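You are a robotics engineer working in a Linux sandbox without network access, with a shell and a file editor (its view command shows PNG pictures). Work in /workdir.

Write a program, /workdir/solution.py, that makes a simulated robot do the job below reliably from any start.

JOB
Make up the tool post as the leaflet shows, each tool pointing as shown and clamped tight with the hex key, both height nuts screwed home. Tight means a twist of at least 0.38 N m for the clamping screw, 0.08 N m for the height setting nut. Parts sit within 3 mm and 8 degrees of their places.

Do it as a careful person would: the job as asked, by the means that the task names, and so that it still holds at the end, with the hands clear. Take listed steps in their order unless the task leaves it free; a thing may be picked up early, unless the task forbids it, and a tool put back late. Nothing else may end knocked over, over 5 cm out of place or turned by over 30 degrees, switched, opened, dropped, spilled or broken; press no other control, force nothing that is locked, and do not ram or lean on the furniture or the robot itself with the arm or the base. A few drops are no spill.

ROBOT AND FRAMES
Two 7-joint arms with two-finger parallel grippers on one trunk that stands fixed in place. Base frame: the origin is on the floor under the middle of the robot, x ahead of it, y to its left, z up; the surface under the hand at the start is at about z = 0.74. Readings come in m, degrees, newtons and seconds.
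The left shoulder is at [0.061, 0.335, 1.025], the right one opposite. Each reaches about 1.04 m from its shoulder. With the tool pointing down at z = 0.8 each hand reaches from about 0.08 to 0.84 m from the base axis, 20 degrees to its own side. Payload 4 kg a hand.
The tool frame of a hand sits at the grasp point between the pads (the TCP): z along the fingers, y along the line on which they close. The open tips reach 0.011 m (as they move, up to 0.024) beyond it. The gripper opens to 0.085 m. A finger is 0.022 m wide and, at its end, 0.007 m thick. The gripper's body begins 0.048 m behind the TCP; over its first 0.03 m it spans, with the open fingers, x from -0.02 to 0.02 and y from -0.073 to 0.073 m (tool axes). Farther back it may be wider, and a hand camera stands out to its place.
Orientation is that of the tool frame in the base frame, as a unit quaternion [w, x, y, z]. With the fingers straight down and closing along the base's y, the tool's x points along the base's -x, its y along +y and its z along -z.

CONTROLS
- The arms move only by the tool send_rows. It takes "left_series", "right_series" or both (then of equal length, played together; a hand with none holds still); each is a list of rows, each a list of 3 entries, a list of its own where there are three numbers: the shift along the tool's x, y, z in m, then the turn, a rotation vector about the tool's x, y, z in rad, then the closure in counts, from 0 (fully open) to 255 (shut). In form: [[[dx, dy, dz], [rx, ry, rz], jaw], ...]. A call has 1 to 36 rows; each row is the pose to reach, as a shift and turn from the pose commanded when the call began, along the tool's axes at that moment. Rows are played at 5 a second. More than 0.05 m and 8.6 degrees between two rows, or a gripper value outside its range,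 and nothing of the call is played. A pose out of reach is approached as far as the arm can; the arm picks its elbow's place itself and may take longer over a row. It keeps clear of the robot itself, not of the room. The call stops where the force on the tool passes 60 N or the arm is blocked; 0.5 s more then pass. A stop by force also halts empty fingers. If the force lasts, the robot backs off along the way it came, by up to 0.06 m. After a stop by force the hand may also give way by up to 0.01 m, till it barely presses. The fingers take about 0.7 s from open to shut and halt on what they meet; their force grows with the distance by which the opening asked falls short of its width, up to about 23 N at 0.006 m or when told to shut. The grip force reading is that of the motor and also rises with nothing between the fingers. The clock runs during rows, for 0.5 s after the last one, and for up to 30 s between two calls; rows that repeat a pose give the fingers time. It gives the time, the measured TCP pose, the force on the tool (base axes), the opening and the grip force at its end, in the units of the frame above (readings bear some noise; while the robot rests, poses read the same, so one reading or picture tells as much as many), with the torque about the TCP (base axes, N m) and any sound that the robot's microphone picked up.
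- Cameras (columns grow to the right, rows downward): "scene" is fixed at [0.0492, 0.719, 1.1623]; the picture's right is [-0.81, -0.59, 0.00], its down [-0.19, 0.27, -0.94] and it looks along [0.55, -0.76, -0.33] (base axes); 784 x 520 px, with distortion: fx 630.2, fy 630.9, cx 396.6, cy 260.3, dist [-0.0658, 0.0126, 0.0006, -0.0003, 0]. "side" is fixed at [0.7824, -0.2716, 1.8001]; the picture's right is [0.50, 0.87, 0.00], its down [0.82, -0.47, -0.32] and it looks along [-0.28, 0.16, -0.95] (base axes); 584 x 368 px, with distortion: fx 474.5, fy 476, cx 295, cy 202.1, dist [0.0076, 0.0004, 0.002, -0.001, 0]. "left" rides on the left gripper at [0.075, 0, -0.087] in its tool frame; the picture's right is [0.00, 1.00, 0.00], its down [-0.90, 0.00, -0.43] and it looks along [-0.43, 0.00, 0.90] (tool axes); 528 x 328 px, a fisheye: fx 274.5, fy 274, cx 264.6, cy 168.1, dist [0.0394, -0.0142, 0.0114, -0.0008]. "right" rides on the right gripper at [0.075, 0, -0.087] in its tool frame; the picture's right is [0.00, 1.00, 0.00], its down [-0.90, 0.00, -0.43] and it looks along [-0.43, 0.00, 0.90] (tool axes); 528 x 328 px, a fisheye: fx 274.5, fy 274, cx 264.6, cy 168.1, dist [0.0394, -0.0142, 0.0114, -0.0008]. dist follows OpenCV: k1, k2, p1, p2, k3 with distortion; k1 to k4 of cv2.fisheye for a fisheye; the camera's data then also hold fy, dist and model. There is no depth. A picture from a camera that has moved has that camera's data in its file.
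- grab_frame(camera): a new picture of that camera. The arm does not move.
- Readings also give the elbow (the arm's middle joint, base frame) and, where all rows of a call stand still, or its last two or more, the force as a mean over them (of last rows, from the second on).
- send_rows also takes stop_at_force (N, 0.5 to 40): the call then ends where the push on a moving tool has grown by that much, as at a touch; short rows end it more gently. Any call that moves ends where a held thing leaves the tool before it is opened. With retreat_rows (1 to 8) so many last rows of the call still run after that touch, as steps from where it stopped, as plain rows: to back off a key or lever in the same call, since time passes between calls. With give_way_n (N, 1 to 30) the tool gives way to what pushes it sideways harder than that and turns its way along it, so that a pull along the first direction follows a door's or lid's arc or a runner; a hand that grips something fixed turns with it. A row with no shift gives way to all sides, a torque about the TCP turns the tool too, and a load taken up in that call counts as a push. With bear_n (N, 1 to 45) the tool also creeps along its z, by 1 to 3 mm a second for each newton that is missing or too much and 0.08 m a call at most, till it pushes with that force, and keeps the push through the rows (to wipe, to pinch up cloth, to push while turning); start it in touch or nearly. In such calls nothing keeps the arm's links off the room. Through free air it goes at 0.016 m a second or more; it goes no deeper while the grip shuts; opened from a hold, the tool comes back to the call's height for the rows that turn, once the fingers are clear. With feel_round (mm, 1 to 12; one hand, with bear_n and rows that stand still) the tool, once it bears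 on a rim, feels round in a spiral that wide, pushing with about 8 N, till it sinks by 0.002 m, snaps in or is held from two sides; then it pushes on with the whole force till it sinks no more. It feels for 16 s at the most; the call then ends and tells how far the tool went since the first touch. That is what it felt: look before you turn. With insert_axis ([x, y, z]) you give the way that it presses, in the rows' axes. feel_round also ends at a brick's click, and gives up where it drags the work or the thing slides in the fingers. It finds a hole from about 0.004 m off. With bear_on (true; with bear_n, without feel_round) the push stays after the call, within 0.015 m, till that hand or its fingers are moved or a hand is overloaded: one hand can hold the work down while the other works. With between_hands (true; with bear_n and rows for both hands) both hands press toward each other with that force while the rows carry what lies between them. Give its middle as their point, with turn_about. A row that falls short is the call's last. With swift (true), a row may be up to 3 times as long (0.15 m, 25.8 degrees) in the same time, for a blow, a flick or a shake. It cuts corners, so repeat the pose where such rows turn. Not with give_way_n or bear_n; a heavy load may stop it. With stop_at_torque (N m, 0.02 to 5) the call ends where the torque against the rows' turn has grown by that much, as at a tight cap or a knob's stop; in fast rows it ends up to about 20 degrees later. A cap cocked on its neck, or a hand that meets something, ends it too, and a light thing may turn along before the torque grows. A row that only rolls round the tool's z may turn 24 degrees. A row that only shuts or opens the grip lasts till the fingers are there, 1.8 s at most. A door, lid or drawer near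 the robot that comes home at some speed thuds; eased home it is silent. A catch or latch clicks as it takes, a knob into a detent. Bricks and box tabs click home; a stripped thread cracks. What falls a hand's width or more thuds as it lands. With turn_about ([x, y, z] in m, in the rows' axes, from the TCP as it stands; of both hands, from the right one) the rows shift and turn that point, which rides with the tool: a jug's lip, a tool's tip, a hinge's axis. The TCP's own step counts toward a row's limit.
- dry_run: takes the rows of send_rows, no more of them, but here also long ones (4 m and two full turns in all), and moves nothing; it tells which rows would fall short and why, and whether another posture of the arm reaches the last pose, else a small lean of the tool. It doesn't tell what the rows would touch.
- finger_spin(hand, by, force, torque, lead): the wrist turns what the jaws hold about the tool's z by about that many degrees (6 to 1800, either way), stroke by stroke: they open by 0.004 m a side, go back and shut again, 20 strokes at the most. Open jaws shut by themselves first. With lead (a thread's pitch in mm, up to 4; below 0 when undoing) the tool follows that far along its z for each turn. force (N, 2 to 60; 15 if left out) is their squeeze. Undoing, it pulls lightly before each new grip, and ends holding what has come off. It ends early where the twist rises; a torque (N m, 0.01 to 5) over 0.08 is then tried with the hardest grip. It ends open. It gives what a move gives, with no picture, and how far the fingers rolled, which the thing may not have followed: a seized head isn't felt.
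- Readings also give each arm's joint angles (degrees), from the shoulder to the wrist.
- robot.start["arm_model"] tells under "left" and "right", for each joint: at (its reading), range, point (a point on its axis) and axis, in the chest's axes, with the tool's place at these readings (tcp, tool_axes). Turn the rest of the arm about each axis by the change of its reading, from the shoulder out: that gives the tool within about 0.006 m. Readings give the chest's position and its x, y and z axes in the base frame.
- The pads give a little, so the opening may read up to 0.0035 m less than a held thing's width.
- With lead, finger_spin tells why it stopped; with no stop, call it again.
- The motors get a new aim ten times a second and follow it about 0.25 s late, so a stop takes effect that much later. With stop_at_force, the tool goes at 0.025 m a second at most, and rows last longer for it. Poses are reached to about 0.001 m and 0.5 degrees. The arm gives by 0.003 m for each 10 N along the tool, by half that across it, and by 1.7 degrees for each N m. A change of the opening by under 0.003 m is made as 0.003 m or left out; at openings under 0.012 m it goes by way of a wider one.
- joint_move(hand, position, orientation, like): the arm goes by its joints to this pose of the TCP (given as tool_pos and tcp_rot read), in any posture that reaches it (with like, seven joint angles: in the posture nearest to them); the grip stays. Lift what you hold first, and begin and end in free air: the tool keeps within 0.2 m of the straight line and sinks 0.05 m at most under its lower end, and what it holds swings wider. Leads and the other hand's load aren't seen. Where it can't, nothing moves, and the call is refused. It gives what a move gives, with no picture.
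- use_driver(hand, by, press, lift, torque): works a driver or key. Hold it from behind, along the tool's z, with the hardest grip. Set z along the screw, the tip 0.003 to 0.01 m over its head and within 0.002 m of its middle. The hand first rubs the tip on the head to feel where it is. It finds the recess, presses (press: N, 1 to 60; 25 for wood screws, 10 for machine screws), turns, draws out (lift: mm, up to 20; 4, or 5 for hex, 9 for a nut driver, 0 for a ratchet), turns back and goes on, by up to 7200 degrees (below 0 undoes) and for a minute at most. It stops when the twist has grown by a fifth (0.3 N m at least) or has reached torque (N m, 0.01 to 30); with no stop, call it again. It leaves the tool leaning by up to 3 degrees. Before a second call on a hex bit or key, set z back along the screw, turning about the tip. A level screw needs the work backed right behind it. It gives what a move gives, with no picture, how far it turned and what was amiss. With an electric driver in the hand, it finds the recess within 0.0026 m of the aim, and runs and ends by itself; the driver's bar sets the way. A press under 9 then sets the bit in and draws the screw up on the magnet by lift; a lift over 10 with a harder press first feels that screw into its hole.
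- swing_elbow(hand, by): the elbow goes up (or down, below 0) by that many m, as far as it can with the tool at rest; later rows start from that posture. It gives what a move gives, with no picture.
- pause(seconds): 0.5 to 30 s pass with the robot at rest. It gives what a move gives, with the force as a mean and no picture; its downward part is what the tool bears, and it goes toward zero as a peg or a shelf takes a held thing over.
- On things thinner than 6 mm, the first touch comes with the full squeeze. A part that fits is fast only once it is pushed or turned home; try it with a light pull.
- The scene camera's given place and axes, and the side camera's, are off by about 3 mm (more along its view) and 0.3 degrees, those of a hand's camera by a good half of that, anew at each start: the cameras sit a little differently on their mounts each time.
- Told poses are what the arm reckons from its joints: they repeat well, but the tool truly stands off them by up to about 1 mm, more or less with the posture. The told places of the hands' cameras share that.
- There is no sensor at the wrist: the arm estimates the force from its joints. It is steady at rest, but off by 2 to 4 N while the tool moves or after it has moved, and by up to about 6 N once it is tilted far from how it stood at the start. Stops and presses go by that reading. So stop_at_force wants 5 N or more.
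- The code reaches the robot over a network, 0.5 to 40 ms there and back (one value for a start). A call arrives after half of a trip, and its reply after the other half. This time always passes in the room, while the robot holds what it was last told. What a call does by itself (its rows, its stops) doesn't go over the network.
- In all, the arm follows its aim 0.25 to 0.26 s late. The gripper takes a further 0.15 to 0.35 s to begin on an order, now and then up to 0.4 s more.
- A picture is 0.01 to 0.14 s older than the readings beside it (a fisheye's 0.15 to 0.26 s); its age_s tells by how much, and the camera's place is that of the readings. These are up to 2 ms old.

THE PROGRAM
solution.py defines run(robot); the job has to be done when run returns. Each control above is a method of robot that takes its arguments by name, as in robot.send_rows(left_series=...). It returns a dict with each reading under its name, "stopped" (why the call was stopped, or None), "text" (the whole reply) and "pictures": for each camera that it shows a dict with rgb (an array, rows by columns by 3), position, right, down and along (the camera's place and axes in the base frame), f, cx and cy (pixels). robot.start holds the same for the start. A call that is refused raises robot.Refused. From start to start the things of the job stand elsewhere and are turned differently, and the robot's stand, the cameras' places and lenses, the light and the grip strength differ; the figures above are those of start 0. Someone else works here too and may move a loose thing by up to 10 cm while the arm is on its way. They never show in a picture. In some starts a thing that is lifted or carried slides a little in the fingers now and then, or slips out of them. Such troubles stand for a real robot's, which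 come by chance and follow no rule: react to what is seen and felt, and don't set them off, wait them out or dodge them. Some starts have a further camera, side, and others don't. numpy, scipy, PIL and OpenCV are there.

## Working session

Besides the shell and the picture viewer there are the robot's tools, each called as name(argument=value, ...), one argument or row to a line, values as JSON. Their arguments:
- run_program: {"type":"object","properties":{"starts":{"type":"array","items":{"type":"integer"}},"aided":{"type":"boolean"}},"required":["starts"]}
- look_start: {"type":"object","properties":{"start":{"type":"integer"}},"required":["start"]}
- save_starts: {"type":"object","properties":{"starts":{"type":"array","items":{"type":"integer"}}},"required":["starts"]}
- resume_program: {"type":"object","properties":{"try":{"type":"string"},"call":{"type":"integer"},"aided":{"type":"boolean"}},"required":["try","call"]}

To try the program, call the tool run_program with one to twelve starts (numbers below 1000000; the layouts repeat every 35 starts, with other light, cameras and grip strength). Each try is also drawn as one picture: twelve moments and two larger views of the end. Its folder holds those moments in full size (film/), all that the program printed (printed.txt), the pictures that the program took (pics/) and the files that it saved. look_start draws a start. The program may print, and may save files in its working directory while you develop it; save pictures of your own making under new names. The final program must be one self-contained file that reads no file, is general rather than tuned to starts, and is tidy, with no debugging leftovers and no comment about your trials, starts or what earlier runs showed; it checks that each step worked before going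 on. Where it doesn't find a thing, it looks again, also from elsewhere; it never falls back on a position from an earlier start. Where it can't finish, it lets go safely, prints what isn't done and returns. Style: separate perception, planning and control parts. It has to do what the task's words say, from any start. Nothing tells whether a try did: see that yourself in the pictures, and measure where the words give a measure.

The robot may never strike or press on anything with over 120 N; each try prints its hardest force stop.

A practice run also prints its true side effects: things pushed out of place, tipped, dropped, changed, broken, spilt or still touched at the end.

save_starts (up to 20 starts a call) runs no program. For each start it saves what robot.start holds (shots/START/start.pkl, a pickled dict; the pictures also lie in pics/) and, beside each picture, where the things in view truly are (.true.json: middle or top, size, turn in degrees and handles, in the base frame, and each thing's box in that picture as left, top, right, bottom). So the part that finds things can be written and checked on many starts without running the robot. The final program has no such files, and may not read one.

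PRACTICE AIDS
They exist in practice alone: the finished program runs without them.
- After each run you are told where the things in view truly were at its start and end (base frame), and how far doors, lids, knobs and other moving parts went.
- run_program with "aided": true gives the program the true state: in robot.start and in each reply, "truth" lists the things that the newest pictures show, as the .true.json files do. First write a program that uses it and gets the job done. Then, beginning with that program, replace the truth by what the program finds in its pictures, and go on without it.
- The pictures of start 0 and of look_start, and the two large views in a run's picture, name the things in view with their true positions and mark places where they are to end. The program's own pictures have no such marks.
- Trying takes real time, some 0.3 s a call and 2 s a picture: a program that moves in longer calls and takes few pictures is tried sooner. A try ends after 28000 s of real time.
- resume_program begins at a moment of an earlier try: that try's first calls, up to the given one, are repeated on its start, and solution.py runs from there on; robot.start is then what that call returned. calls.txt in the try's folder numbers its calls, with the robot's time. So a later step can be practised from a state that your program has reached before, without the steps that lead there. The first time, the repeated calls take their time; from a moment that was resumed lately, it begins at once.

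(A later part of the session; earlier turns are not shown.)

```bash
cd /workdir; cat src/2*.py
```

```text
# ======================================================================================================
# Perception
# ======================================================================================================

class Body:
    """A shape at a pose."""

    def __init__(self, shape, T):
        self.shape, self.T = shape, T

    @property
    def middle(self):
        return apply(self.T, self.shape.middle)

    def depth(self, points):
        return self.shape.depth(apply(inverse(self.T), points))

    def hides(self, points, eye):
        back = inverse(self.T)
        return self.shape.hides(apply(back, points), apply(back, eye))


class View:
    """One picture with its camera. `mount` corrects the told pose of the camera, in the camera's own frame."""

    def __init__(self, picture, mount=np.eye(4), screens=()):
        self.rgb = np.asarray(picture['rgb'])
        self.size = np.array(self.rgb.shape[1::-1])
        self.told = pose(picture['position'], frame(picture['along'], picture['down']))
        self.T = self.told @ mount
        self.focal = np.array([picture['f'], picture.get('fy', picture['f'])], float)
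        self.centre = np.array([picture['cx'], picture['cy']], float)
        self.dist = np.array(picture.get('dist', np.zeros(5)), float)
        self.fisheye = picture.get('model') == 'fisheye'
        self.screens = list(screens)
        self.fresh = np.ones(self.rgb.shape[:2], np.float32)     # 0 where an edge belongs to something known
        self.smooth = cv2.GaussianBlur(self.rgb.astype(np.float32), (0, 0), 0.7)
        grain = np.linalg.norm(np.diff(self.smooth, axis=1), axis=2) / np.sqrt(self.smooth[:, 1:].mean(2) + 20)
        self.faint = max(2.0 * float(np.median(grain)), 0.2)     # the contrast at which an edge counts half

    @property
    def eye(self):
        return self.T[:3, 3]

    def project(self, points):
        c = (np.asarray(points, float) - self.eye) @ self.T[:3, :3]
        k = self.dist
        if self.fisheye:
            r = np.hypot(c[..., 0], c[..., 1]) + 1e-12
            t = np.minimum(np.arctan2(r, c[..., 2]), 1.5)
            t2 = t * t
            xy = c[..., :2] * (t * (1 + t2 * (k[0] + t2 * (k[1] + t2 * (k[2] + t2 * k[3])))) / r)[..., None]
        else:
            depth = np.maximum(c[..., 2], 1e-3)
            x, y = np.clip(c[..., 0] / depth, -1.3, 1.3), np.clip(c[..., 1] / depth, -1.3, 1.3)
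            r2 = x * x + y * y
            g = 1 + r2 * (k[0] + r2 * (k[1] + r2 * k[4]))
            xy = np.stack([x * g + 2 * k[2] * x * y + k[3] * (r2 + 2 * x * x),
                           y * g + k[2] * (r2 + 2 * y * y) + 2 * k[3] * x * y], -1)
        return xy * self.focal + self.centre

    def linearise(self, points):
        """Pixels of the points, and their change with a move of the points (... x 2 x 3)."""
        pixels = self.project(points)
        moved = self.project(np.asarray(points)[..., None, :] + 1e-5 * np.eye(3))
        return pixels, np.swapaxes(moved - pixels[..., None, :], -1, -2) / 1e-5

    def contains(self, pixels, margin=4):
        return ((pixels > margin) & (pixels < self.size - 1 - margin)).all(-1)

    def tint(self):
        """Brightness and warmth of each pixel, as logarithms, with the grey bench at zero."""
        logs = np.log(self.smooth + 5)
        tint = np.dstack([logs.mean(2), logs[..., 0] - logs[..., 2]])
        upper = tint[:int(0.65 * len(tint)):3, ::3].reshape(-1, 2)
        upper = upper[upper[:, 0] > np.median(upper[:, 0]) - 0.6]
        return tint - np.median(upper[abs(upper[:, 1] - np.percentile(upper[:, 1], 30)) < 0.12], 0).astype(np.float32)

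    def sample(self, image, pixels):
        p = np.asarray(pixels, np.float32)
        return cv2.remap(image, p[..., 0], p[..., 1], cv2.INTER_LINEAR, borderMode=cv2.BORDER_REPLICATE)

    def discount(self, bodies, areas=()):
        """Mark known bodies (of a flat slab the edges alone) and areas, given by their corners, as telling nothing new."""
        self.fresh[:] = 1
        rims = [(corners, True) for corners in areas]
        for body in bodies:
            slab = body.shape in SLABS
            if slab:
                corners = apply(body.T, body.shape.solids[0].corners)
                rims += [(corners[face], False) for face in ([0, 2, 6, 4], [1, 3, 7, 5])]
            if body.shape is not REST and self.contains(self.project(body.middle), -150):
                for solid in body.shape.solids[slab:]:
                    outline = cv2.convexHull(self.project(apply(body.T, solid.corners)).astype(np.float32), returnPoints=False)
                    rims.append((apply(body.T, solid.corners[outline[:, 0]]), True))
        for corners, filled in rims:
            rim = np.linspace(corners, np.roll(corners, -1, 0), 40, axis=1).reshape(-1, 3)
            pixels = [np.round(self.project(rim) * 16).astype(np.int32)]
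            cv2.polylines(self.fresh, pixels, True, 0, 4, shift=4)
            if filled:
                cv2.fillPoly(self.fresh, pixels, 0, shift=4)

    def hidden(self, points, others=()):
        """Which points the hand or other things hide."""
        hidden = np.zeros(len(points), bool)
        if len(points):
            rays = unit(points - self.eye)
            for body in [*self.screens, *others]:
                to_body = body.middle - self.eye
                near = ~hidden & (np.linalg.norm(np.cross(rays, to_body), axis=1) < body.shape.radius)
                if near.any():
                    hidden[near] = body.hides(points[near], self.eye)
        return hidden


class Trace:
    """The visible edges of a body in one view, and the picture's edges found across each of their points."""

    def __init__(self, body, view, reach, others=()):
        points, tangents = body.shape.edges(apply(inverse(body.T), view.eye))
        points, tangents = apply(body.T, points), tangents @ body.T[:3, :3].T
        pixels, slopes = view.linearise(points)
        along = np.einsum('nij,nj->ni', slopes, tangents)
        length = np.linalg.norm(along, axis=1) * body.shape.step
        keep = view.contains(pixels) & (length > 0.2 * body.shape.step * np.linalg.norm(slopes[:, 0], axis=1))
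        keep[keep] = ~view.hidden(points[keep], others)
        self.points, self.pixels, self.length = points[keep], pixels[keep], length[keep]
        along = unit(along[keep])
        self.normals = np.c_[-along[:, 1], along[:, 0]]
        self.slopes = np.einsum('ni,nij->nj', self.normals, slopes[keep])
        self.offsets, self.strengths = np.zeros((2, len(self.points), 3))
        if len(self.points):
            self._search(view, along, reach)

    def _search(self, view, along, reach):
        steps = np.arange(-math.ceil(reach) - 1.5, math.ceil(reach) + 2, 0.5)
        line = self.pixels[:, None] + steps[:, None] * self.normals[:, None]
        before, at, after = (view.sample(view.smooth, line + k * along[:, None]) for k in (-1.2, 0, 1.2))
        profile = (before + at + after) / 3
        across = np.linalg.norm(profile[:, 2:] - profile[:, :-2], axis=2)
        lengthwise = np.linalg.norm(after - before, axis=2)[:, 1:-1] / 2.4
        contrast = (across - lengthwise) / np.sqrt(profile[:, 1:-1].mean(2) + 20)
        a, b, c = across[:, :-2], across[:, 1:-1], across[:, 2:]
        peaks = np.where((b >= a) & (b > c), contrast[:, 1:-1].clip(0), 0)
        places = steps[2:-2] + 0.25 * (a - c) / np.minimum(a - 2 * b + c, -1e-6)
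        best = np.argsort(-peaks, axis=1)[:, :3]
        strength = np.take_along_axis(peaks, best, 1)
        self.offsets = np.take_along_axis(places, best, 1).clip(-50, 50)
        self.strengths = strength ** 2 / (strength ** 2 + view.faint ** 2)

    def pull(self, moved, sigma):
        """For points that have moved so far across their edges: where the picture wants each, and how firmly."""
        share = self.strengths * np.exp(-0.5 * ((self.offsets - moved[:, None]) / sigma) ** 2)
        total = share.sum(1)
        return (share * self.offsets).sum(1) / (total + 1e-9), total / (total + 0.25) * np.minimum(self.length, 3) / 3

    def match(self, sigma=0.7):
        """How well each point sits on an edge of the picture, from 0 to 1."""
        return (self.strengths * np.exp(-0.5 * (self.offsets / sigma) ** 2)).max(1)


class Freedom:
    """Up to six unknowns of a fit: a shift and a turn along the axes of the frame `where`, with their spreads."""

    def __init__(self, where, shift_mm, turn_degrees):
        self.where = where
        self.spread = np.r_[np.broadcast_to(shift_mm, 3) * MM, np.radians(np.broadcast_to(turn_degrees, 3))] + 1e-7
        self.value = np.zeros(6)

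    @property
    def local(self):
        return pose(self.value[:3], spin(self.value[3:]))

    def motion(self, where=None):
        where = self.where if where is None else where
        return where @ self.local @ inverse(where)

    def slopes(self, trace, where):
        arm = trace.points - apply(where, self.value[:3])
        return np.c_[trace.slopes @ where[:3, :3], np.cross(arm, trace.slopes) @ where[:3, :3]]


class Link:
    """A body seen in a view, with the freedoms that move the body and those that move the camera on its mount."""

    def __init__(self, body, view, body_moves=(), camera_moves=(), others=()):
        self.body, self.view, self.others = body, view, others
        self.body_moves, self.camera_moves = body_moves, camera_moves
        self.body_start, self.view_start = body.T, view.T

    def update(self):
        self.body.T, self.view.T = self.body_start, self.view_start
        for freedom in self.body_moves:
            self.body.T = freedom.motion() @ self.body.T
        for freedom in self.camera_moves:
            self.view.T = freedom.motion(self.frame_of(freedom)) @ self.view.T

    def frame_of(self, freedom):
        return self.view_start if freedom.where is None else freedom.where


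EDGE_NOISE = 0.6    # pixels


def adjust(links, reaches=(5, 3, 2, 1.5)):
    """Move bodies and cameras until the edges of the shapes lie on those in the pictures. Gives the covariance."""
    freedoms = list({id(f): f for link in links for f in [*link.body_moves, *link.camera_moves]}.values())
    column = {id(f): slice(6 * i, 6 * i + 6) for i, f in enumerate(freedoms)}
    spread = np.concatenate([f.spread for f in freedoms])
    for reach in reaches:
        traces, rows = [], []
        for link in links:
            trace = Trace(link.body, link.view, reach, link.others)
            J = np.zeros((len(trace.points), len(spread)))
            for f in link.body_moves:
                J[:, column[id(f)]] += f.slopes(trace, f.where)
            for f in link.camera_moves:
                J[:, column[id(f)]] -= f.slopes(trace, link.frame_of(f))
            traces.append(trace)
            rows.append(J * spread)
        start = np.concatenate([f.value for f in freedoms]) / spread
        step = np.zeros(len(spread))
        for sigma in np.geomspace(reach * 0.6, max(reach * 0.3, 0.6), 5):
            H, g = np.eye(len(spread)), -start
            for trace, J in zip(traces, rows):
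                target, weight = trace.pull(J @ step, sigma)
                weighted = J.T * weight / max(sigma, EDGE_NOISE) ** 2
                H, g = H + weighted @ J, g + weighted @ target
            step = np.linalg.solve(H, g)
        for f in freedoms:
            f.value = f.value + (step * spread)[column[id(f)]]
        for link in links:
            link.update()
    return np.linalg.inv(H) * np.outer(spread, spread)


def grid_points(x_range, y_range, cell, height):
    xs, ys = np.arange(*x_range, cell), np.arange(*y_range, cell)
    return np.stack(np.broadcast_arrays(xs[:, None], ys[None, :], height), -1)


def spot_block(views, bench):
    """Where the blue foot plate is, to a centimetre or two; None if no view shows it."""
    cell = 0.005
    points = grid_points((0.3, 0.95), (-0.5, 0.5), cell, bench + 0.014)
    votes = np.zeros(points.shape[:2], np.float32)
    for view in views:
        pixels = view.project(points)
        seen = view.contains(pixels)
        colour = view.sample(view.smooth, pixels)
        blueness = np.log((colour[..., 2] + 10) / (colour[..., 0] + 10))
        if seen.any():
            votes += seen * (blueness - np.median(blueness[seen]) > 0.4)
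    share = cv2.blur(votes.clip(0, 2), (round(0.17 / cell), round(0.12 / cell)))
    if share.max() < 0.15:
        return None
    return points[share > 0.9 * share.max()].mean(0) - 0.014 * Z




class Relief:
    """What several views from above tell together, on a grid over the bench.

    `edges` holds for each storey the level edges on which the views agree (directions as double angles), `tint` their
    mean tint, and `busy` how much they disagree at the height of the bench and the boards: there something stands.
    """

    CELL, STOREY, SPAN = 1.25 * MM, 3 * MM, 260

    def __init__(self, views, bench, low, high, storeys=29):
        self.bench, self.origin = bench, np.array([low[0], low[1], bench])
        size = np.ceil((np.array(high[:2]) - low[:2]) / self.CELL).astype(int)
        sums, weights = np.zeros((storeys, *size, 4), np.float32), np.full((storeys, *size), 0.05, np.float32)
        moments = {floor: np.zeros((*size, 4), np.float32) for floor in (0, round(BOARD_TOP * MM / self.STOREY))}
        for view in (v for v in views if v.eye[2] > bench + 0.13):
            layers, weight, detail = self._from_above(view)
            for storey in range(storeys):
                self._add(sums[storey], layers, view, storey)
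                self._add(weights[storey], weight, view, storey)
            for storey, total in moments.items():
                self._add(total, detail, view, storey)
        sums /= weights[..., None]
        self.edges, self.tint = sums[..., 0] + 1j * sums[..., 1], sums[..., 2:]
        self.soft = np.array([cv2.GaussianBlur(s[..., :2].copy(), (0, 0), 1.0) for s in sums]).view(np.complex64)[..., 0]
        spreads = [cv2.blur((second - first ** 2 / (w + 1e-6)) / (w - ww / (w + 1e-6) + 0.05), (9, 9))
                   for w, first, second, ww in (np.moveaxis(m, -1, 0) for m in moments.values())]
        self.busy = np.sqrt(np.minimum(*spreads).clip(0))

    def _add(self, total, sheet, view, storey):
        scale = (view.eye[2] - self.bench - storey * self.STOREY) / self.SPAN / self.CELL
        offset = (view.eye - self.origin)[:2] / self.CELL - scale * self.SPAN
        (x0, y0), (x1, y1) = np.clip([offset, offset + 2 * scale * self.SPAN], 0, total.shape[:2]).astype(int)
        if x1 > x0 and y1 > y0:
            matrix = np.array([[scale, 0, offset[1] - y0], [0, scale, offset[0] - x0]])
            total[x0:x1, y0:y1] += cv2.warpAffine(sheet, matrix, (y1 - y0, x1 - x0))

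    def _from_above(self, view):
        """The picture as if taken straight down, as weighted layers of edges and tint, the weight, and fine detail."""
        rays = grid_points(*[(-self.SPAN, self.SPAN + 1)] * 2, 1, -self.SPAN) / self.SPAN
        points = view.eye + rays * (view.eye[2] - self.bench)
        pixels, some = view.project(points), points[5::10, 5::10]
        covered = view.hidden(some.reshape(-1, 3)).reshape(some.shape[:2]).astype(np.uint8)
        free = view.contains(pixels) & (cv2.resize(cv2.dilate(covered, np.ones((3, 3))), pixels.shape[:2]) == 0)
        flat, tint = view.sample(view.smooth, pixels), view.sample(view.tint, pixels)
        fresh = free * view.sample(view.fresh, pixels)
        gx, gy = (cv2.Sobel(flat, cv2.CV_32F, *order, scale=0.25) for order in ((0, 1), (1, 0)))
        double = -((gx + 1j * gy) ** 2).sum(2) / (flat.mean(2) + 20)
        peak = cv2.dilate(abs(double), np.ones((5, 5)))
        double *= fresh * abs(double) / (peak + 1e-6) / (peak + 8 * view.faint ** 2)
        steep = (-unit(rays)[..., 2] ** 3).astype(np.float32)
        weight = free * steep ** 2
        layers = cv2.GaussianBlur(np.dstack([double.real, double.imag, tint]) * weight[..., None], (0, 0), 0.8)
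        fresh = cv2.erode(fresh, np.ones((3, 3)))
        fine, broad = (cv2.GaussianBlur(tint[..., 0] * fresh, (0, 0), s) / (cv2.GaussianBlur(fresh, (0, 0), s) + 1e-4)
                       for s in (1.0, 4.5))
        detail, w = fine - broad, fresh * steep
        return layers, weight, np.dstack([w, w * detail, w * detail ** 2, w * w])

    def cells(self, heights, tints, busy, reach=7):
        """Points of the bench above which there is such a tint at one of the heights, and something stands near."""
        fits = np.any([in_range(cv2.blur(self.tint[round(h * MM / self.STOREY)], (3, 3)), tints) for h in heights], 0)
        index = 2 * np.argwhere((fits & (cv2.dilate(self.busy, np.ones((reach, reach))) > busy))[::2, ::2])
        return self.origin + np.c_[index * self.CELL, np.zeros(len(index))]

    def busy_at(self, cells):
        return self.busy.take(self._steps(cells - self.origin))

    def front_edge(self, before):
        """The x of the bench's front edge: the longest line across the grid before that x."""
        lines = self.edges[0, :round((before - self.origin[0]) / self.CELL)].real.mean(1)
        return self.origin[0] + self.CELL * np.argmin(lines)

    def _steps(self, points):
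        _, nx, ny = self.edges.shape
        return np.round(points / [self.CELL, self.CELL, self.STOREY]).astype(int) @ [ny, 1, nx * ny]

    def scan(self, sketch, T, cells):
        """The score of a sketch, at the pose T moved to each of the cells."""
        points, directions = sketch.at(T)
        index = self._steps(cells - self.origin)[:, None] + self._steps(points)
        return (self.soft.take(index, mode='clip') @ directions).real

    def climb(self, sketch, T, shift_mm, turn_degrees):
        """The best pose near T, by an ever narrower random search, and its score."""
        random = np.random.default_rng(0)
        for width in np.geomspace(1, 0.15, 6):
            draws = random.normal(size=(160, 6)) * width * np.r_[np.array(shift_mm) * MM, np.radians(turn_degrees)]
            draws[0] = 0
            middle = apply(T, sketch.middle)
            poses = np.tile(T, (len(draws), 1, 1))
            poses[:, :3, :3] = Rotation.from_rotvec(draws[:, 3:]).as_matrix() @ T[:3, :3]
            poses[:, :3, 3] = middle + draws[:, :3] - poses[:, :3, :3] @ sketch.middle
            points, directions = sketch.at(poses)
            points[..., 2] = points[..., 2].clip(self.bench)
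            field = self.soft if width > 0.4 else self.edges
            scores = (field.take(self._steps(points - self.origin), mode='clip') * directions).sum(1).real
            T = poses[scores.argmax()]
        return T, scores.max()


def in_range(tint, tints):
    (darkest, brightest), (coldest, warmest) = tints
    return (darkest < tint[..., 0]) & (tint[..., 0] < brightest) & (coldest < tint[..., 1]) & (tint[..., 1] < warmest)


class Sketch:
    """The level edges of a shape as they are seen from above, in one of the ways it can lie."""

    def __init__(self, shape, rotation, most=90, below=np.inf):
        eyes = [(Z + lean * level(a)) @ rotation + shape.middle for a, lean in ((0, 0), *((a, 0.3) for a in (45, 135, 225, 315)))]
        walls = []
        for solid in (s for s in shape.solids if isinstance(s, Round)):
            outline = solid.outline(eyes[0], shape.step)
            inward = (solid.middle - outline) * [1, 1, 0]
            walls += [outline, outline + 0.6 * inward + 0.92 * solid.radius * unit(rotation[2] * [1, 1, 0])]    # the gleam
        points = np.vstack([shape.edge_points, *walls])
        tangents = np.vstack([shape.edge_tangents, np.tile(Z, (len(points) - len(shape.edge_points), 1))])
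        weights = np.mean([~shape.hides(points, eye) for eye in eyes], 0) * (1 - (tangents @ rotation[2]) ** 2)
        keep = np.flatnonzero((weights > 0.25) & (points @ rotation[2] < below))
        keep = keep[np.linspace(0, len(keep) - 1, min(most, len(keep))).astype(int)]
        self.points, self.tangents, self.weights = points[keep], tangents[keep], weights[keep] / weights[keep].sum()
        self.middle = shape.middle

    def at(self, T):
        back = np.swapaxes(T[..., :3, :3], -1, -2)
        tangents = self.tangents @ back
        doubles = np.exp(-2j * np.arctan2(tangents[..., 1], tangents[..., 0])) * self.weights
        return self.points @ back + T[..., None, :3, 3], doubles.astype(np.complex64)


def resting(shape, rotation, floor):
    """The pose of a shape so turned, with its middle over the origin and its lowest corner at the floor."""
    return pose(np.r_[-(rotation @ shape.middle)[:2], floor - (shape.corners @ rotation[2]).min()], rotation)


class Stance:
    """A way to lie, up to the yaw: flat on one of some floors, or leaning at about such a slant."""

    def __init__(self, pitch=0, roll=0, period=360, floors=(0, BOARD_TOP), leaning=False):
        self.rotation, self.period = rot(Y, pitch) @ rot(X, roll), period
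        self.floors, self.leaning = np.array(floors) * MM, leaning
        self.shift_mm, self.turn_degrees = ((2, 2, 2), (6, 6, 4)) if leaning else ((2, 2, 0.4), (0.5, 0.5, 4))


@functools.cache
def sketch_of(shape, stance):
    return Sketch(shape, stance.rotation, below=0.08 if shape is LEAFLET else np.inf)


def search(relief, shape, stance, cells, most, yaws=range(360), possible=lambda T: True):
    """The likeliest poses of a shape in a stance above the cells, with their scores."""
    sketch = sketch_of(shape, stance)
    size = np.linalg.norm((sketch.points - shape.middle) @ stance.rotation[:2].T, axis=1).max()
    yaws = yaws[:stance.period:max(1, round(math.degrees(3.5 * MM / size)))]
    found = []
    for floor in stance.floors:
        poses = [resting(shape, rot(Z, yaw) @ stance.rotation, floor) for yaw in yaws]
        scores = np.array([relief.scan(sketch, T, cells) for T in poses])
        for _ in range(most):
            i, k = np.unravel_index(scores.argmax(), scores.shape)
            if scores[i, k] > 0.015:
                T, score = relief.climb(sketch, shifted(poses[i], cells[k]), stance.shift_mm, stance.turn_degrees)
                found += [(T, score)] * bool(possible(T))
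            scores[np.ix_(abs(wrap(np.array(yaws) - yaws[i])) < 40, np.linalg.norm(cells - cells[k], axis=1) < 0.006)] = 0
    return sorted(found, key=lambda item: -item[1])[:most]
```

```bash
cd /workdir; cat src/3*.py
```

```text
# Tints: a range of brightness and a range of warmth.
DARK, COPPER, SILVER = ((-3, -0.15), (-0.4, 0.3)), ((-1, 0.5), (0.55, 2)), ((-0.6, 1.5), (-0.1, 0.35))
WOOD, GOLD = ((-0.3, 2), (0.3, 2)), ((-0.3, 2), (0.55, 3))
BUSY = 0.055


class Kind:
    """A sort of loose part: how many there are, how they look and lie, and the turns that leave them the same."""

    def __init__(self, shape, count, tints, heights, lies, twins=(np.eye(3),), round_=False):
        self.shape, self.name, self.count, self.tints, self.stances = shape, shape.name, count, tints, lies
        self.heights = heights
        self.twins = [turned(np.eye(4), rotation, shape.middle) for rotation in twins]
        self.round = round_

    def tinted(self, tints):
        """Whether these tints, one for each view, may be those of such a part."""
        (darkest, brightest), (coldest, warmest) = self.tints
        return len(tints) > 0 and in_range(np.median(tints, 0), ((darkest - 0.4, brightest + 0.1), (coldest - 0.1, warmest + 0.1)))


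def leaning(*slants, floors=(0, BOARD_TOP)):
    return [Stance(pitch, roll, floors=floors, leaning=True) for pitch, roll in slants]


PLUNGERS = Kind(PLUNGER, 2, COPPER, (15, 24), [Stance(period=180), Stance(90, period=90), *leaning((30, 0), (0, 30))],
                [rot(Z, a) @ rot(X, b) for a in (0, 180) for b in (0, 90, 180, 270)])
SPINDLES = Kind(SPINDLE, 2, SILVER, (18, 27, 42, 54),
                [Stance(period=60), Stance(82), Stance(180, period=1),
                 *leaning((15, 0), (65, 0), (100, 0))], [rot(Z, 60 * k) for k in range(6)])
HOLDERS = Kind(HOLDER, 2, DARK, (36, 45), [Stance(), Stance(90), Stance(-90), Stance(roll=90),
                                           *leaning((16, 0), (-16, 0), (0, 9), (0, -9), floors=(0, 5))])
TOOLS = Kind(TOOL, 2, DARK, (12, 21, 27), [Stance(floors=(0, BOARD_TOP, 16)), *leaning((7, 0), (-7, 0), (15, 0))])
SCREWS = Kind(SCREW, 4, SILVER, (9, 18, 27, 39), [Stance(period=1), Stance(180, period=1),
                                                  Stance(82), *leaning((60, 0), (105, 0))], round_=True)
NUTS = Kind(NUT, 2, SILVER, (21, 30, 39), [Stance(period=1), Stance(180, period=1), Stance(98),
                                           *leaning((20, 0), (75, 0), (115, 0))], round_=True)
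KEYS = Kind(KEY, 1, DARK, (6, 15, 21), [Stance(roll=roll, floors=(0, BOARD_TOP, 16)) for roll in (90, -90)]
            + leaning((0, 80), (0, 100), (0, -80), (0, -100), floors=(0, 8)))
KINDS = (HOLDERS, TOOLS, KEYS, NUTS, SPINDLES, PLUNGERS, SCREWS)


class Part(Body):
    def __init__(self, kind, T):
        super().__init__(kind.shape, T)
        self.kind, self.match, self.evidence = kind, 0.0, 0.0
        self.seat = None    # where on the block it has been fitted
        self.views = []     # close views of it as it lies now
        self.failures = collections.Counter()    # of the grasps that were tried on it


def best_views(views, body, count, others=()):
    """The views that show most of a body."""
    points = apply(body.T, body.shape.middle + 0.5 * (body.shape.skin[::max(1, len(body.shape.skin) // 12)] - body.shape.middle))
    worth = []
    for view in views:
        seen = view.contains(view.project(points))
        seen[seen] = ~view.hidden(points[seen], others)
        worth.append(seen.mean() / np.linalg.norm(view.eye - body.middle) ** 2)
    return [views[k] for k in np.argsort(worth)[::-1][:count] if worth[k] > 0.3 * max(worth)]


def refit(body, views, shift_mm, turn_degrees, others=(), reaches=(4, 2.5, 1.5), slack=0.3):
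    """Fit a body to the views; gives the covariance. The cameras may give way by `slack` millimetres meanwhile."""
    moves = Freedom(pose(body.middle), shift_mm, turn_degrees)
    links = [Link(body, view, [moves], [Freedom(None, slack, slack / 10)], others) for view in views]
    spread = adjust(links, reaches)[:6, :6] if links else np.eye(6)
    body.match, body.evidence = agreement(body, views, others)
    for link in links:
        link.view.T = link.view_start
    return spread


def flat_pose(part, bench):
    """The pose near its own in which a part lies flat on the bench, on a board or in a socket; None if it leans."""
    up = part.T[2, :3]
    ups = [twin[:3, :3] @ stance.rotation[2] for stance in part.kind.stances if not stance.leaning for twin in part.kind.twins]
    if part.kind.tints is SILVER:
        ups = [math.hypot(*u[:2]) * level(heading(up)) + u[2] * Z for u in ups]
    nearest = min(ups, key=lambda u: angle(u, up))
    T = turned(part.T, spin(swing(part.T[:3, :3] @ nearest, Z)), part.middle)
    drops = bench + MM * np.array([0, BOARD_TOP, SOCKET_FLOOR, 16]) - apply(T, part.shape.corners)[:, 2].min()
    drop = drops[np.argmin(abs(drops))]
    return shifted(T, drop * Z) if angle(nearest, up) < 7 and abs(drop) < 0.003 else None


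def refine(part, views, others, bench):
    """Fit a part to close views, lying flat unless it looks clearly better otherwise."""
    free = Part(part.kind, part.T)
    refit(free, views, 2, 4, others, (6, 4, 2.5, 1.5))
    flats = [Part(part.kind, T) for T in (flat_pose(part, bench), flat_pose(free, bench)) if T is not None]
    for flat in flats:
        refit(flat, views, (2, 2, 0.1), (0.1, 0.1, 4), others, (5, 3, 1.5))
    doubt = 0.08 if borne(free, others, bench, 0.0015) else 0.4
    best = max([free, *flats], key=lambda p: p.match - doubt * (p is free))
    part.T, part.match = best.T, best.match


def gauge_grip(part, tool, grasp, grip, view, others):
    """Fit a held part to the picture of its own hand, from a guess of its pose in the tool frame."""
    fit = Part(part.kind, tool @ grip)
    moves = Freedom(pose(apply(fit.T, grasp.point), tool[:3, :3]), (0.8, 0.7, 0.5), (1.2, 3, 1.2))
    adjust([Link(fit, view, [moves], (), others)], (5, 3, 2, 1.5))
    fit.match = agreement(fit, [view], others)[0]
    return fit


def slid_grips(tool, grasp, grip):
    """Guesses of a grip after the part has slid down between the pads, or swung about them."""
    down = unit(-tool[2, :3] * [1, 0, 1])
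    return [shifted(turned(grip, rot(Y, turn), apply(grip, grasp.point)), drop * MM * down)
            for drop in (-3, 0, 3, 6, 9) for turn in (0, -8, 8, -18, 18) if drop or turn]


def agreement(body, views, others=()):
    """The share of a body's edges that the pictures show, and their length in millimetres beyond chance."""
    traces = [Trace(body, view, 2, others) for view in views]
    fresh = [view.fresh[tuple(np.round(t.pixels).astype(int).T[::-1])] for view, t in zip(views, traces)]
    total = sum(t.length @ f for t, f in zip(traces, fresh))
    if total < 20:
        return 0.0, 0.0
    share = sum(t.match() * f @ t.length for t, f in zip(traces, fresh)) / total
    return share, (share - 0.3) * np.mean([f.sum() for f in fresh]) * body.shape.step / MM


def tint_of(body, views, others=()):
    """The tint of a body's surface in each view that shows it."""
    tints = []
    for view in views:
        points = apply(body.T, body.shape.skin)
        points = points[view.contains(view.project(points))]
        points = points[~view.hidden(points, [body, *others])]
        if len(points) > 3:
            tints.append(np.median(view.sample(view.tint, view.project(points)[None])[0], 0))
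    return np.array(tints).reshape(-1, 2)


def overlap(a, b):
    """How deep two bodies reach into each other; below zero, the gap between them."""
    if np.linalg.norm(a.middle - b.middle) > a.shape.radius + b.shape.radius + 0.005:
        return -0.005
    points = apply(inverse(b.T) @ a.T, a.shape.bulk)
    depth = -b.shape.depth(points)
    for hole in b.shape.holes:
        depth = np.minimum(depth, hole.depth(points))
    return depth.max()


def borne(body, others, bench, play):
    """Whether a body rests on something and reaches into nothing, give or take the play."""
    deepest = max(bench - apply(body.T, body.shape.corners)[:, 2].min(), *[overlap(body, other) for other in others])
    return abs(deepest) < play


def find_fixture(relief, views, shape, cells, yaws, others=()):
    """A thing that stands flat on the bench at one of the cells; None if there is none."""
    bodies = []
    for T, _ in search(relief, shape, Stance(floors=[0]), cells, 3, yaws):
        bodies.append(Body(shape, pose(np.r_[T[:2, 3], relief.bench], rot(Z, heading(T[:3, 0])))))
        refit(bodies[-1], best_views(views, bodies[-1], 5, others), (3, 3, 0.3), (0, 0, 2), others)
    best = max(bodies, key=lambda body: body.match, default=None)
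    return best if best and best.match > 0.35 else None


def insert_shows(tool, views, others):
    """Above zero if the views show a bright insert where this pose of a tool has it, below zero if dark steel."""
    vote = 0.0
    for view in views:
        points = apply(tool.T, np.vstack([INSERT, INSERT - 0.018 * X - MM * Z]))
        facing = unit(view.eye - points[0]) @ tool.T[:3, 2]
        if facing > 0.3 and view.contains(view.project(points)).all() and not view.hidden(points, others).any():
            insert, shank = np.median(view.sample(view.tint, view.project(points).reshape(2, -1, 2)), axis=1)
            vote += facing * (1 if (insert - shank).sum() > 0.6 else -1)
    return vote


def settle_tool(tool, views, others):
    """Tell which end of a tool is the point and which face bears the gold insert."""
    variants = []
    for (flip, about), roll in itertools.product(((0, 0), (180, 0), (180, -5)), (0, 90, 180, 270)):
        variant = Part(TOOLS, tool.T @ turned(np.eye(4), rot(Z, flip) @ rot(X, roll), TOOL.middle + about * MM * X))
        refit(variant, views, 1.5, 2, others, (3, 1.5))
        variants.append((variant.match + 0.08 * np.clip(insert_shows(variant, views, others), -2, 2), variant))
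    tool.T = max(variants, key=lambda item: item[0])[1].T


def explain(kinds, relief, views, cells, others):
    """The part that best explains what is seen above a patch of cells, or None."""
    best = None
    for slanted in (False, True):
        for kind in kinds:
            for stance in (s for s in kind.stances if s.leaning == slanted):
                for T, _ in search(relief, kind.shape, stance, cells, 1 if stance.period < 100 else 2,
                                   possible=lambda T: borne(Body(kind.shape, T), others, relief.bench, 0.0035)):
                    part = Part(kind, T)
                    shown = best_views(views, part, 5, others)
                    refit(part, shown, stance.shift_mm, stance.turn_degrees, others)
                    part.worth = part.evidence * part.match * (0.8 if slanted else 1)
                    if (part.match > 0.42 and (best is None or part.worth > best.worth)
                            and borne(part, others, relief.bench, 0.003) and kind.tinted(tint_of(part, shown, others))):
                        best = part
        if best and best.match > (0.55 if best.kind.tints is SILVER else 0.7):
            break
    if best and best.kind is TOOLS:
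        settle_tool(best, best_views(views, best, 6, others), others)
    return best


def sockets_of(body):
    """The sockets of a board: the kind of part that each takes, and the pose of that part in it."""
    return [(SPINDLES if bore > 10 else SCREWS, body.T @ pose(np.array([SOCKET_X, side * y, SOCKET_FLOOR]) * MM))
            for side, shape in BOARDS.items() if body.shape is shape for y, _, _, bore in SOCKETS]


def in_sockets(board, views, others):
    """The parts that stand in the sockets of a board."""
    for kind, T in sockets_of(board):
        parts = [Part(kind, T @ pose(rotation=rot(Z, yaw))) for yaw in ((0,) if kind.round else (0, 15, 30, 45))]
        shown = [] if any(overlap(parts[0], o) > 0.002 for o in others) else best_views(views, parts[0], 5, others)
        for part in parts:
            refit(part, shown, (0.7, 0.7, 0.3), (0.5, 0.5, 8), others)
        part = max(parts, key=lambda p: p.match)
        if part.match > 0.45 and kind.tinted(tint_of(part, shown, others)):
            yield part


def find_parts(wanted, views, known, bench, low, high, areas):
    """Find so many parts of each kind, patch by patch from the busiest on; the large ones first."""
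    for view in views:
        view.discount([])
    found = [part for board in known for part in in_sockets(board, views, known)
             if wanted.get(part.kind) and (low[:2] < part.middle[:2]).all() and (part.middle[:2] < high[:2]).all()]
    wanted = {kind: count - sum(p.kind is kind for p in found) for kind, count in wanted.items()}
    for group, radius in (((HOLDERS, TOOLS, KEYS), 0.06), ((PLUNGERS,), 0.016), ((NUTS, SPINDLES, SCREWS), 0.02)):
        kinds, parts = [kind for kind in group if wanted.get(kind, 0) > 0], []
        if not kinds:
            continue
        for view in views:
            view.discount([*known, *found], areas)
        relief = Relief(views, bench, low, high, 20)
        cells = relief.cells(sorted({h for kind in kinds for h in kind.heights}), kinds[0].tints, BUSY, round(radius / 0.003))
        cells = cells[outside(cells, [b for b in [*known, *found] if b.shape not in SLABS])]
        for _ in range(2 * sum(wanted[kind] for kind in kinds) + 8):
            if not len(cells) or all(sum(p.kind is k and p.match > 0.5 for p in parts) >= wanted[k] for k in kinds):
                break
            weights = relief.busy_at(cells)
            crowd = cKDTree(cells).query_ball_point(cells, radius / 3)
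            distance = np.linalg.norm(cells - cells[np.argmax([weights[near].sum() for near in crowd])], axis=1)
            part = explain(kinds, relief, views, cells[distance < radius], [*known, *found, *parts])
            keep = distance > radius / 2
            if part:
                parts.append(part)
                keep = (distance > radius / 10) & outside(cells, [part], radius / 3)
            cells = cells[keep]
        for kind in kinds:
            found += sorted((p for p in parts if p.kind is kind), key=lambda p: -p.worth)[:wanted[kind]]
    return found


def outside(cells, bodies, margin=0.004):
    """Which cells of the bench lie clear of the bodies, as seen from above."""
    clear = np.ones(len(cells), bool)
    for body in bodies:
        clear &= cKDTree(apply(body.T, body.shape.skin)[:, :2]).query(cells[:, :2])[0] > margin
    return clear


class World:
    """What is known of the bench and the things on it."""

    def __init__(self, bench):
        self.bench, self.front = bench, None
        self.block, self.leaflet, self.fixtures, self.parts = None, None, [], []
        self.home = None    # where the block stood at first

    def lacking(self):
        return {kind: kind.count - sum(part.kind is kind for part in self.parts) for kind in KINDS}

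    def bounds(self):
        """The corners of the part of the bench that belongs to the job."""
        return self.home[:3, 3] - [0.3, 0.55, 0], self.home[:3, 3] + [0.26, 0.55, 0]

    def move_block(self, T):
        for part in self.parts:
            if part.seat:
                part.T = T @ inverse(self.block.T) @ part.T
        self.block.T = T

    def track_block(self, view):
        """Follow small moves of the block; tells whether the picture shows it."""
        block = Body(BLOCK, self.block.T)
        refit(block, [view], (2, 2, 0.01), (0.01, 0.01, 1), self.parts, (6, 4, 2.5, 1.5), slack=0.2)
        self.block.match = block.match
        if block.match > 0.45:
            self.move_block(block.T)
        return block.match > 0.45

    def bodies(self, but=()):
        return [b for b in (self.block, *self.fixtures, *self.parts) if b and b not in but]

    def obstacles(self, but=()):
        return self.bodies(but) + ([self.leaflet, Body(LEAFLET_STAND, self.leaflet.T)] if self.leaflet else [])

    def blind_areas(self):
        """The leaflet and the floor before the bench, where no part is to be looked for."""
        areas = [np.array([(self.front + 0.003 - x, y, self.bench) for x, y in ((0, -1), (0, 1), (0.4, 1), (0.4, -1))])]
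        if self.leaflet:
            areas.append(apply(self.leaflet.T, [up * LEAFLET_UP + y * Y for up, y in (
                (-0.002, -0.218), (-0.002, 0.218), (0.3, 0.218), (0.3, -0.218))]))
        return areas

    def around(self, offset, half):
        """Cells of the bench about a spot given from the block."""
        cells = self.block.T[:3, 3] + offset + grid_points((-half, half), (-half, half), 0.003, 0).reshape(-1, 3)
        cells[:, 2] = self.bench
        return cells

    def find_block(self, views, near):
        relief = Relief(views, self.bench, near - 0.16, near + 0.16)
        cells = near + grid_points((-0.04, 0.04), (-0.04, 0.04), 0.002, 0).reshape(-1, 3)
        block = find_fixture(relief, views, BLOCK, cells, range(-30, 31))
        if block:
            self.move_block(block.T)
        return block is not None

    def find_fixtures(self, views):
        middle = self.block.T[:3, 3]
        relief = Relief(views, self.bench, middle - [0.33, 0.45, 0], middle + [0.33, 0.45, 0])
        self.front = relief.front_edge(middle[0] - 0.2)
        boards = [find_fixture(relief, views, BOARDS[side], self.around([-0.05, side * 0.245, 0], 0.07), range(-25, 26),
                               [self.block]) for side in BOTH]
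        self.fixtures = [board for board in boards if board]
        cells = relief.cells([BOARD_TOP], WOOD, -1)
        cells = cells[(cells[:, 0] > self.front) & outside(cells, self.bodies(), 0.02)]
        rest = find_fixture(relief, views, REST, cells, range(180), self.bodies()) if len(cells) else None
        self.fixtures += [rest] if rest else []
        self.leaflet = find_fixture(relief, views, LEAFLET, self.around([0.17, 0, 0], 0.1), range(-25, 26), self.bodies())

    def find_parts(self, wanted, views, low, high, but=()):
        return find_parts(wanted, views, self.bodies(but), self.bench, np.maximum(low[:2], [self.front, -1]), high,
                          self.blind_areas())


def calibrate(block, views):
    """Fit the block and the camera's seat on the hand to views of the block from several sides."""
    block_moves, seat = Freedom(block.T, (5, 5, 0.7), (0.1, 0.1, 3)), Freedom(None, (1.5, 1.5, 2.5), 0.3)
    adjust([Link(block, view, [block_moves], [seat, Freedom(None, 0.3, 0.03)]) for view in views], (7, 5, 3, 2, 1.5))
    return seat.local
```

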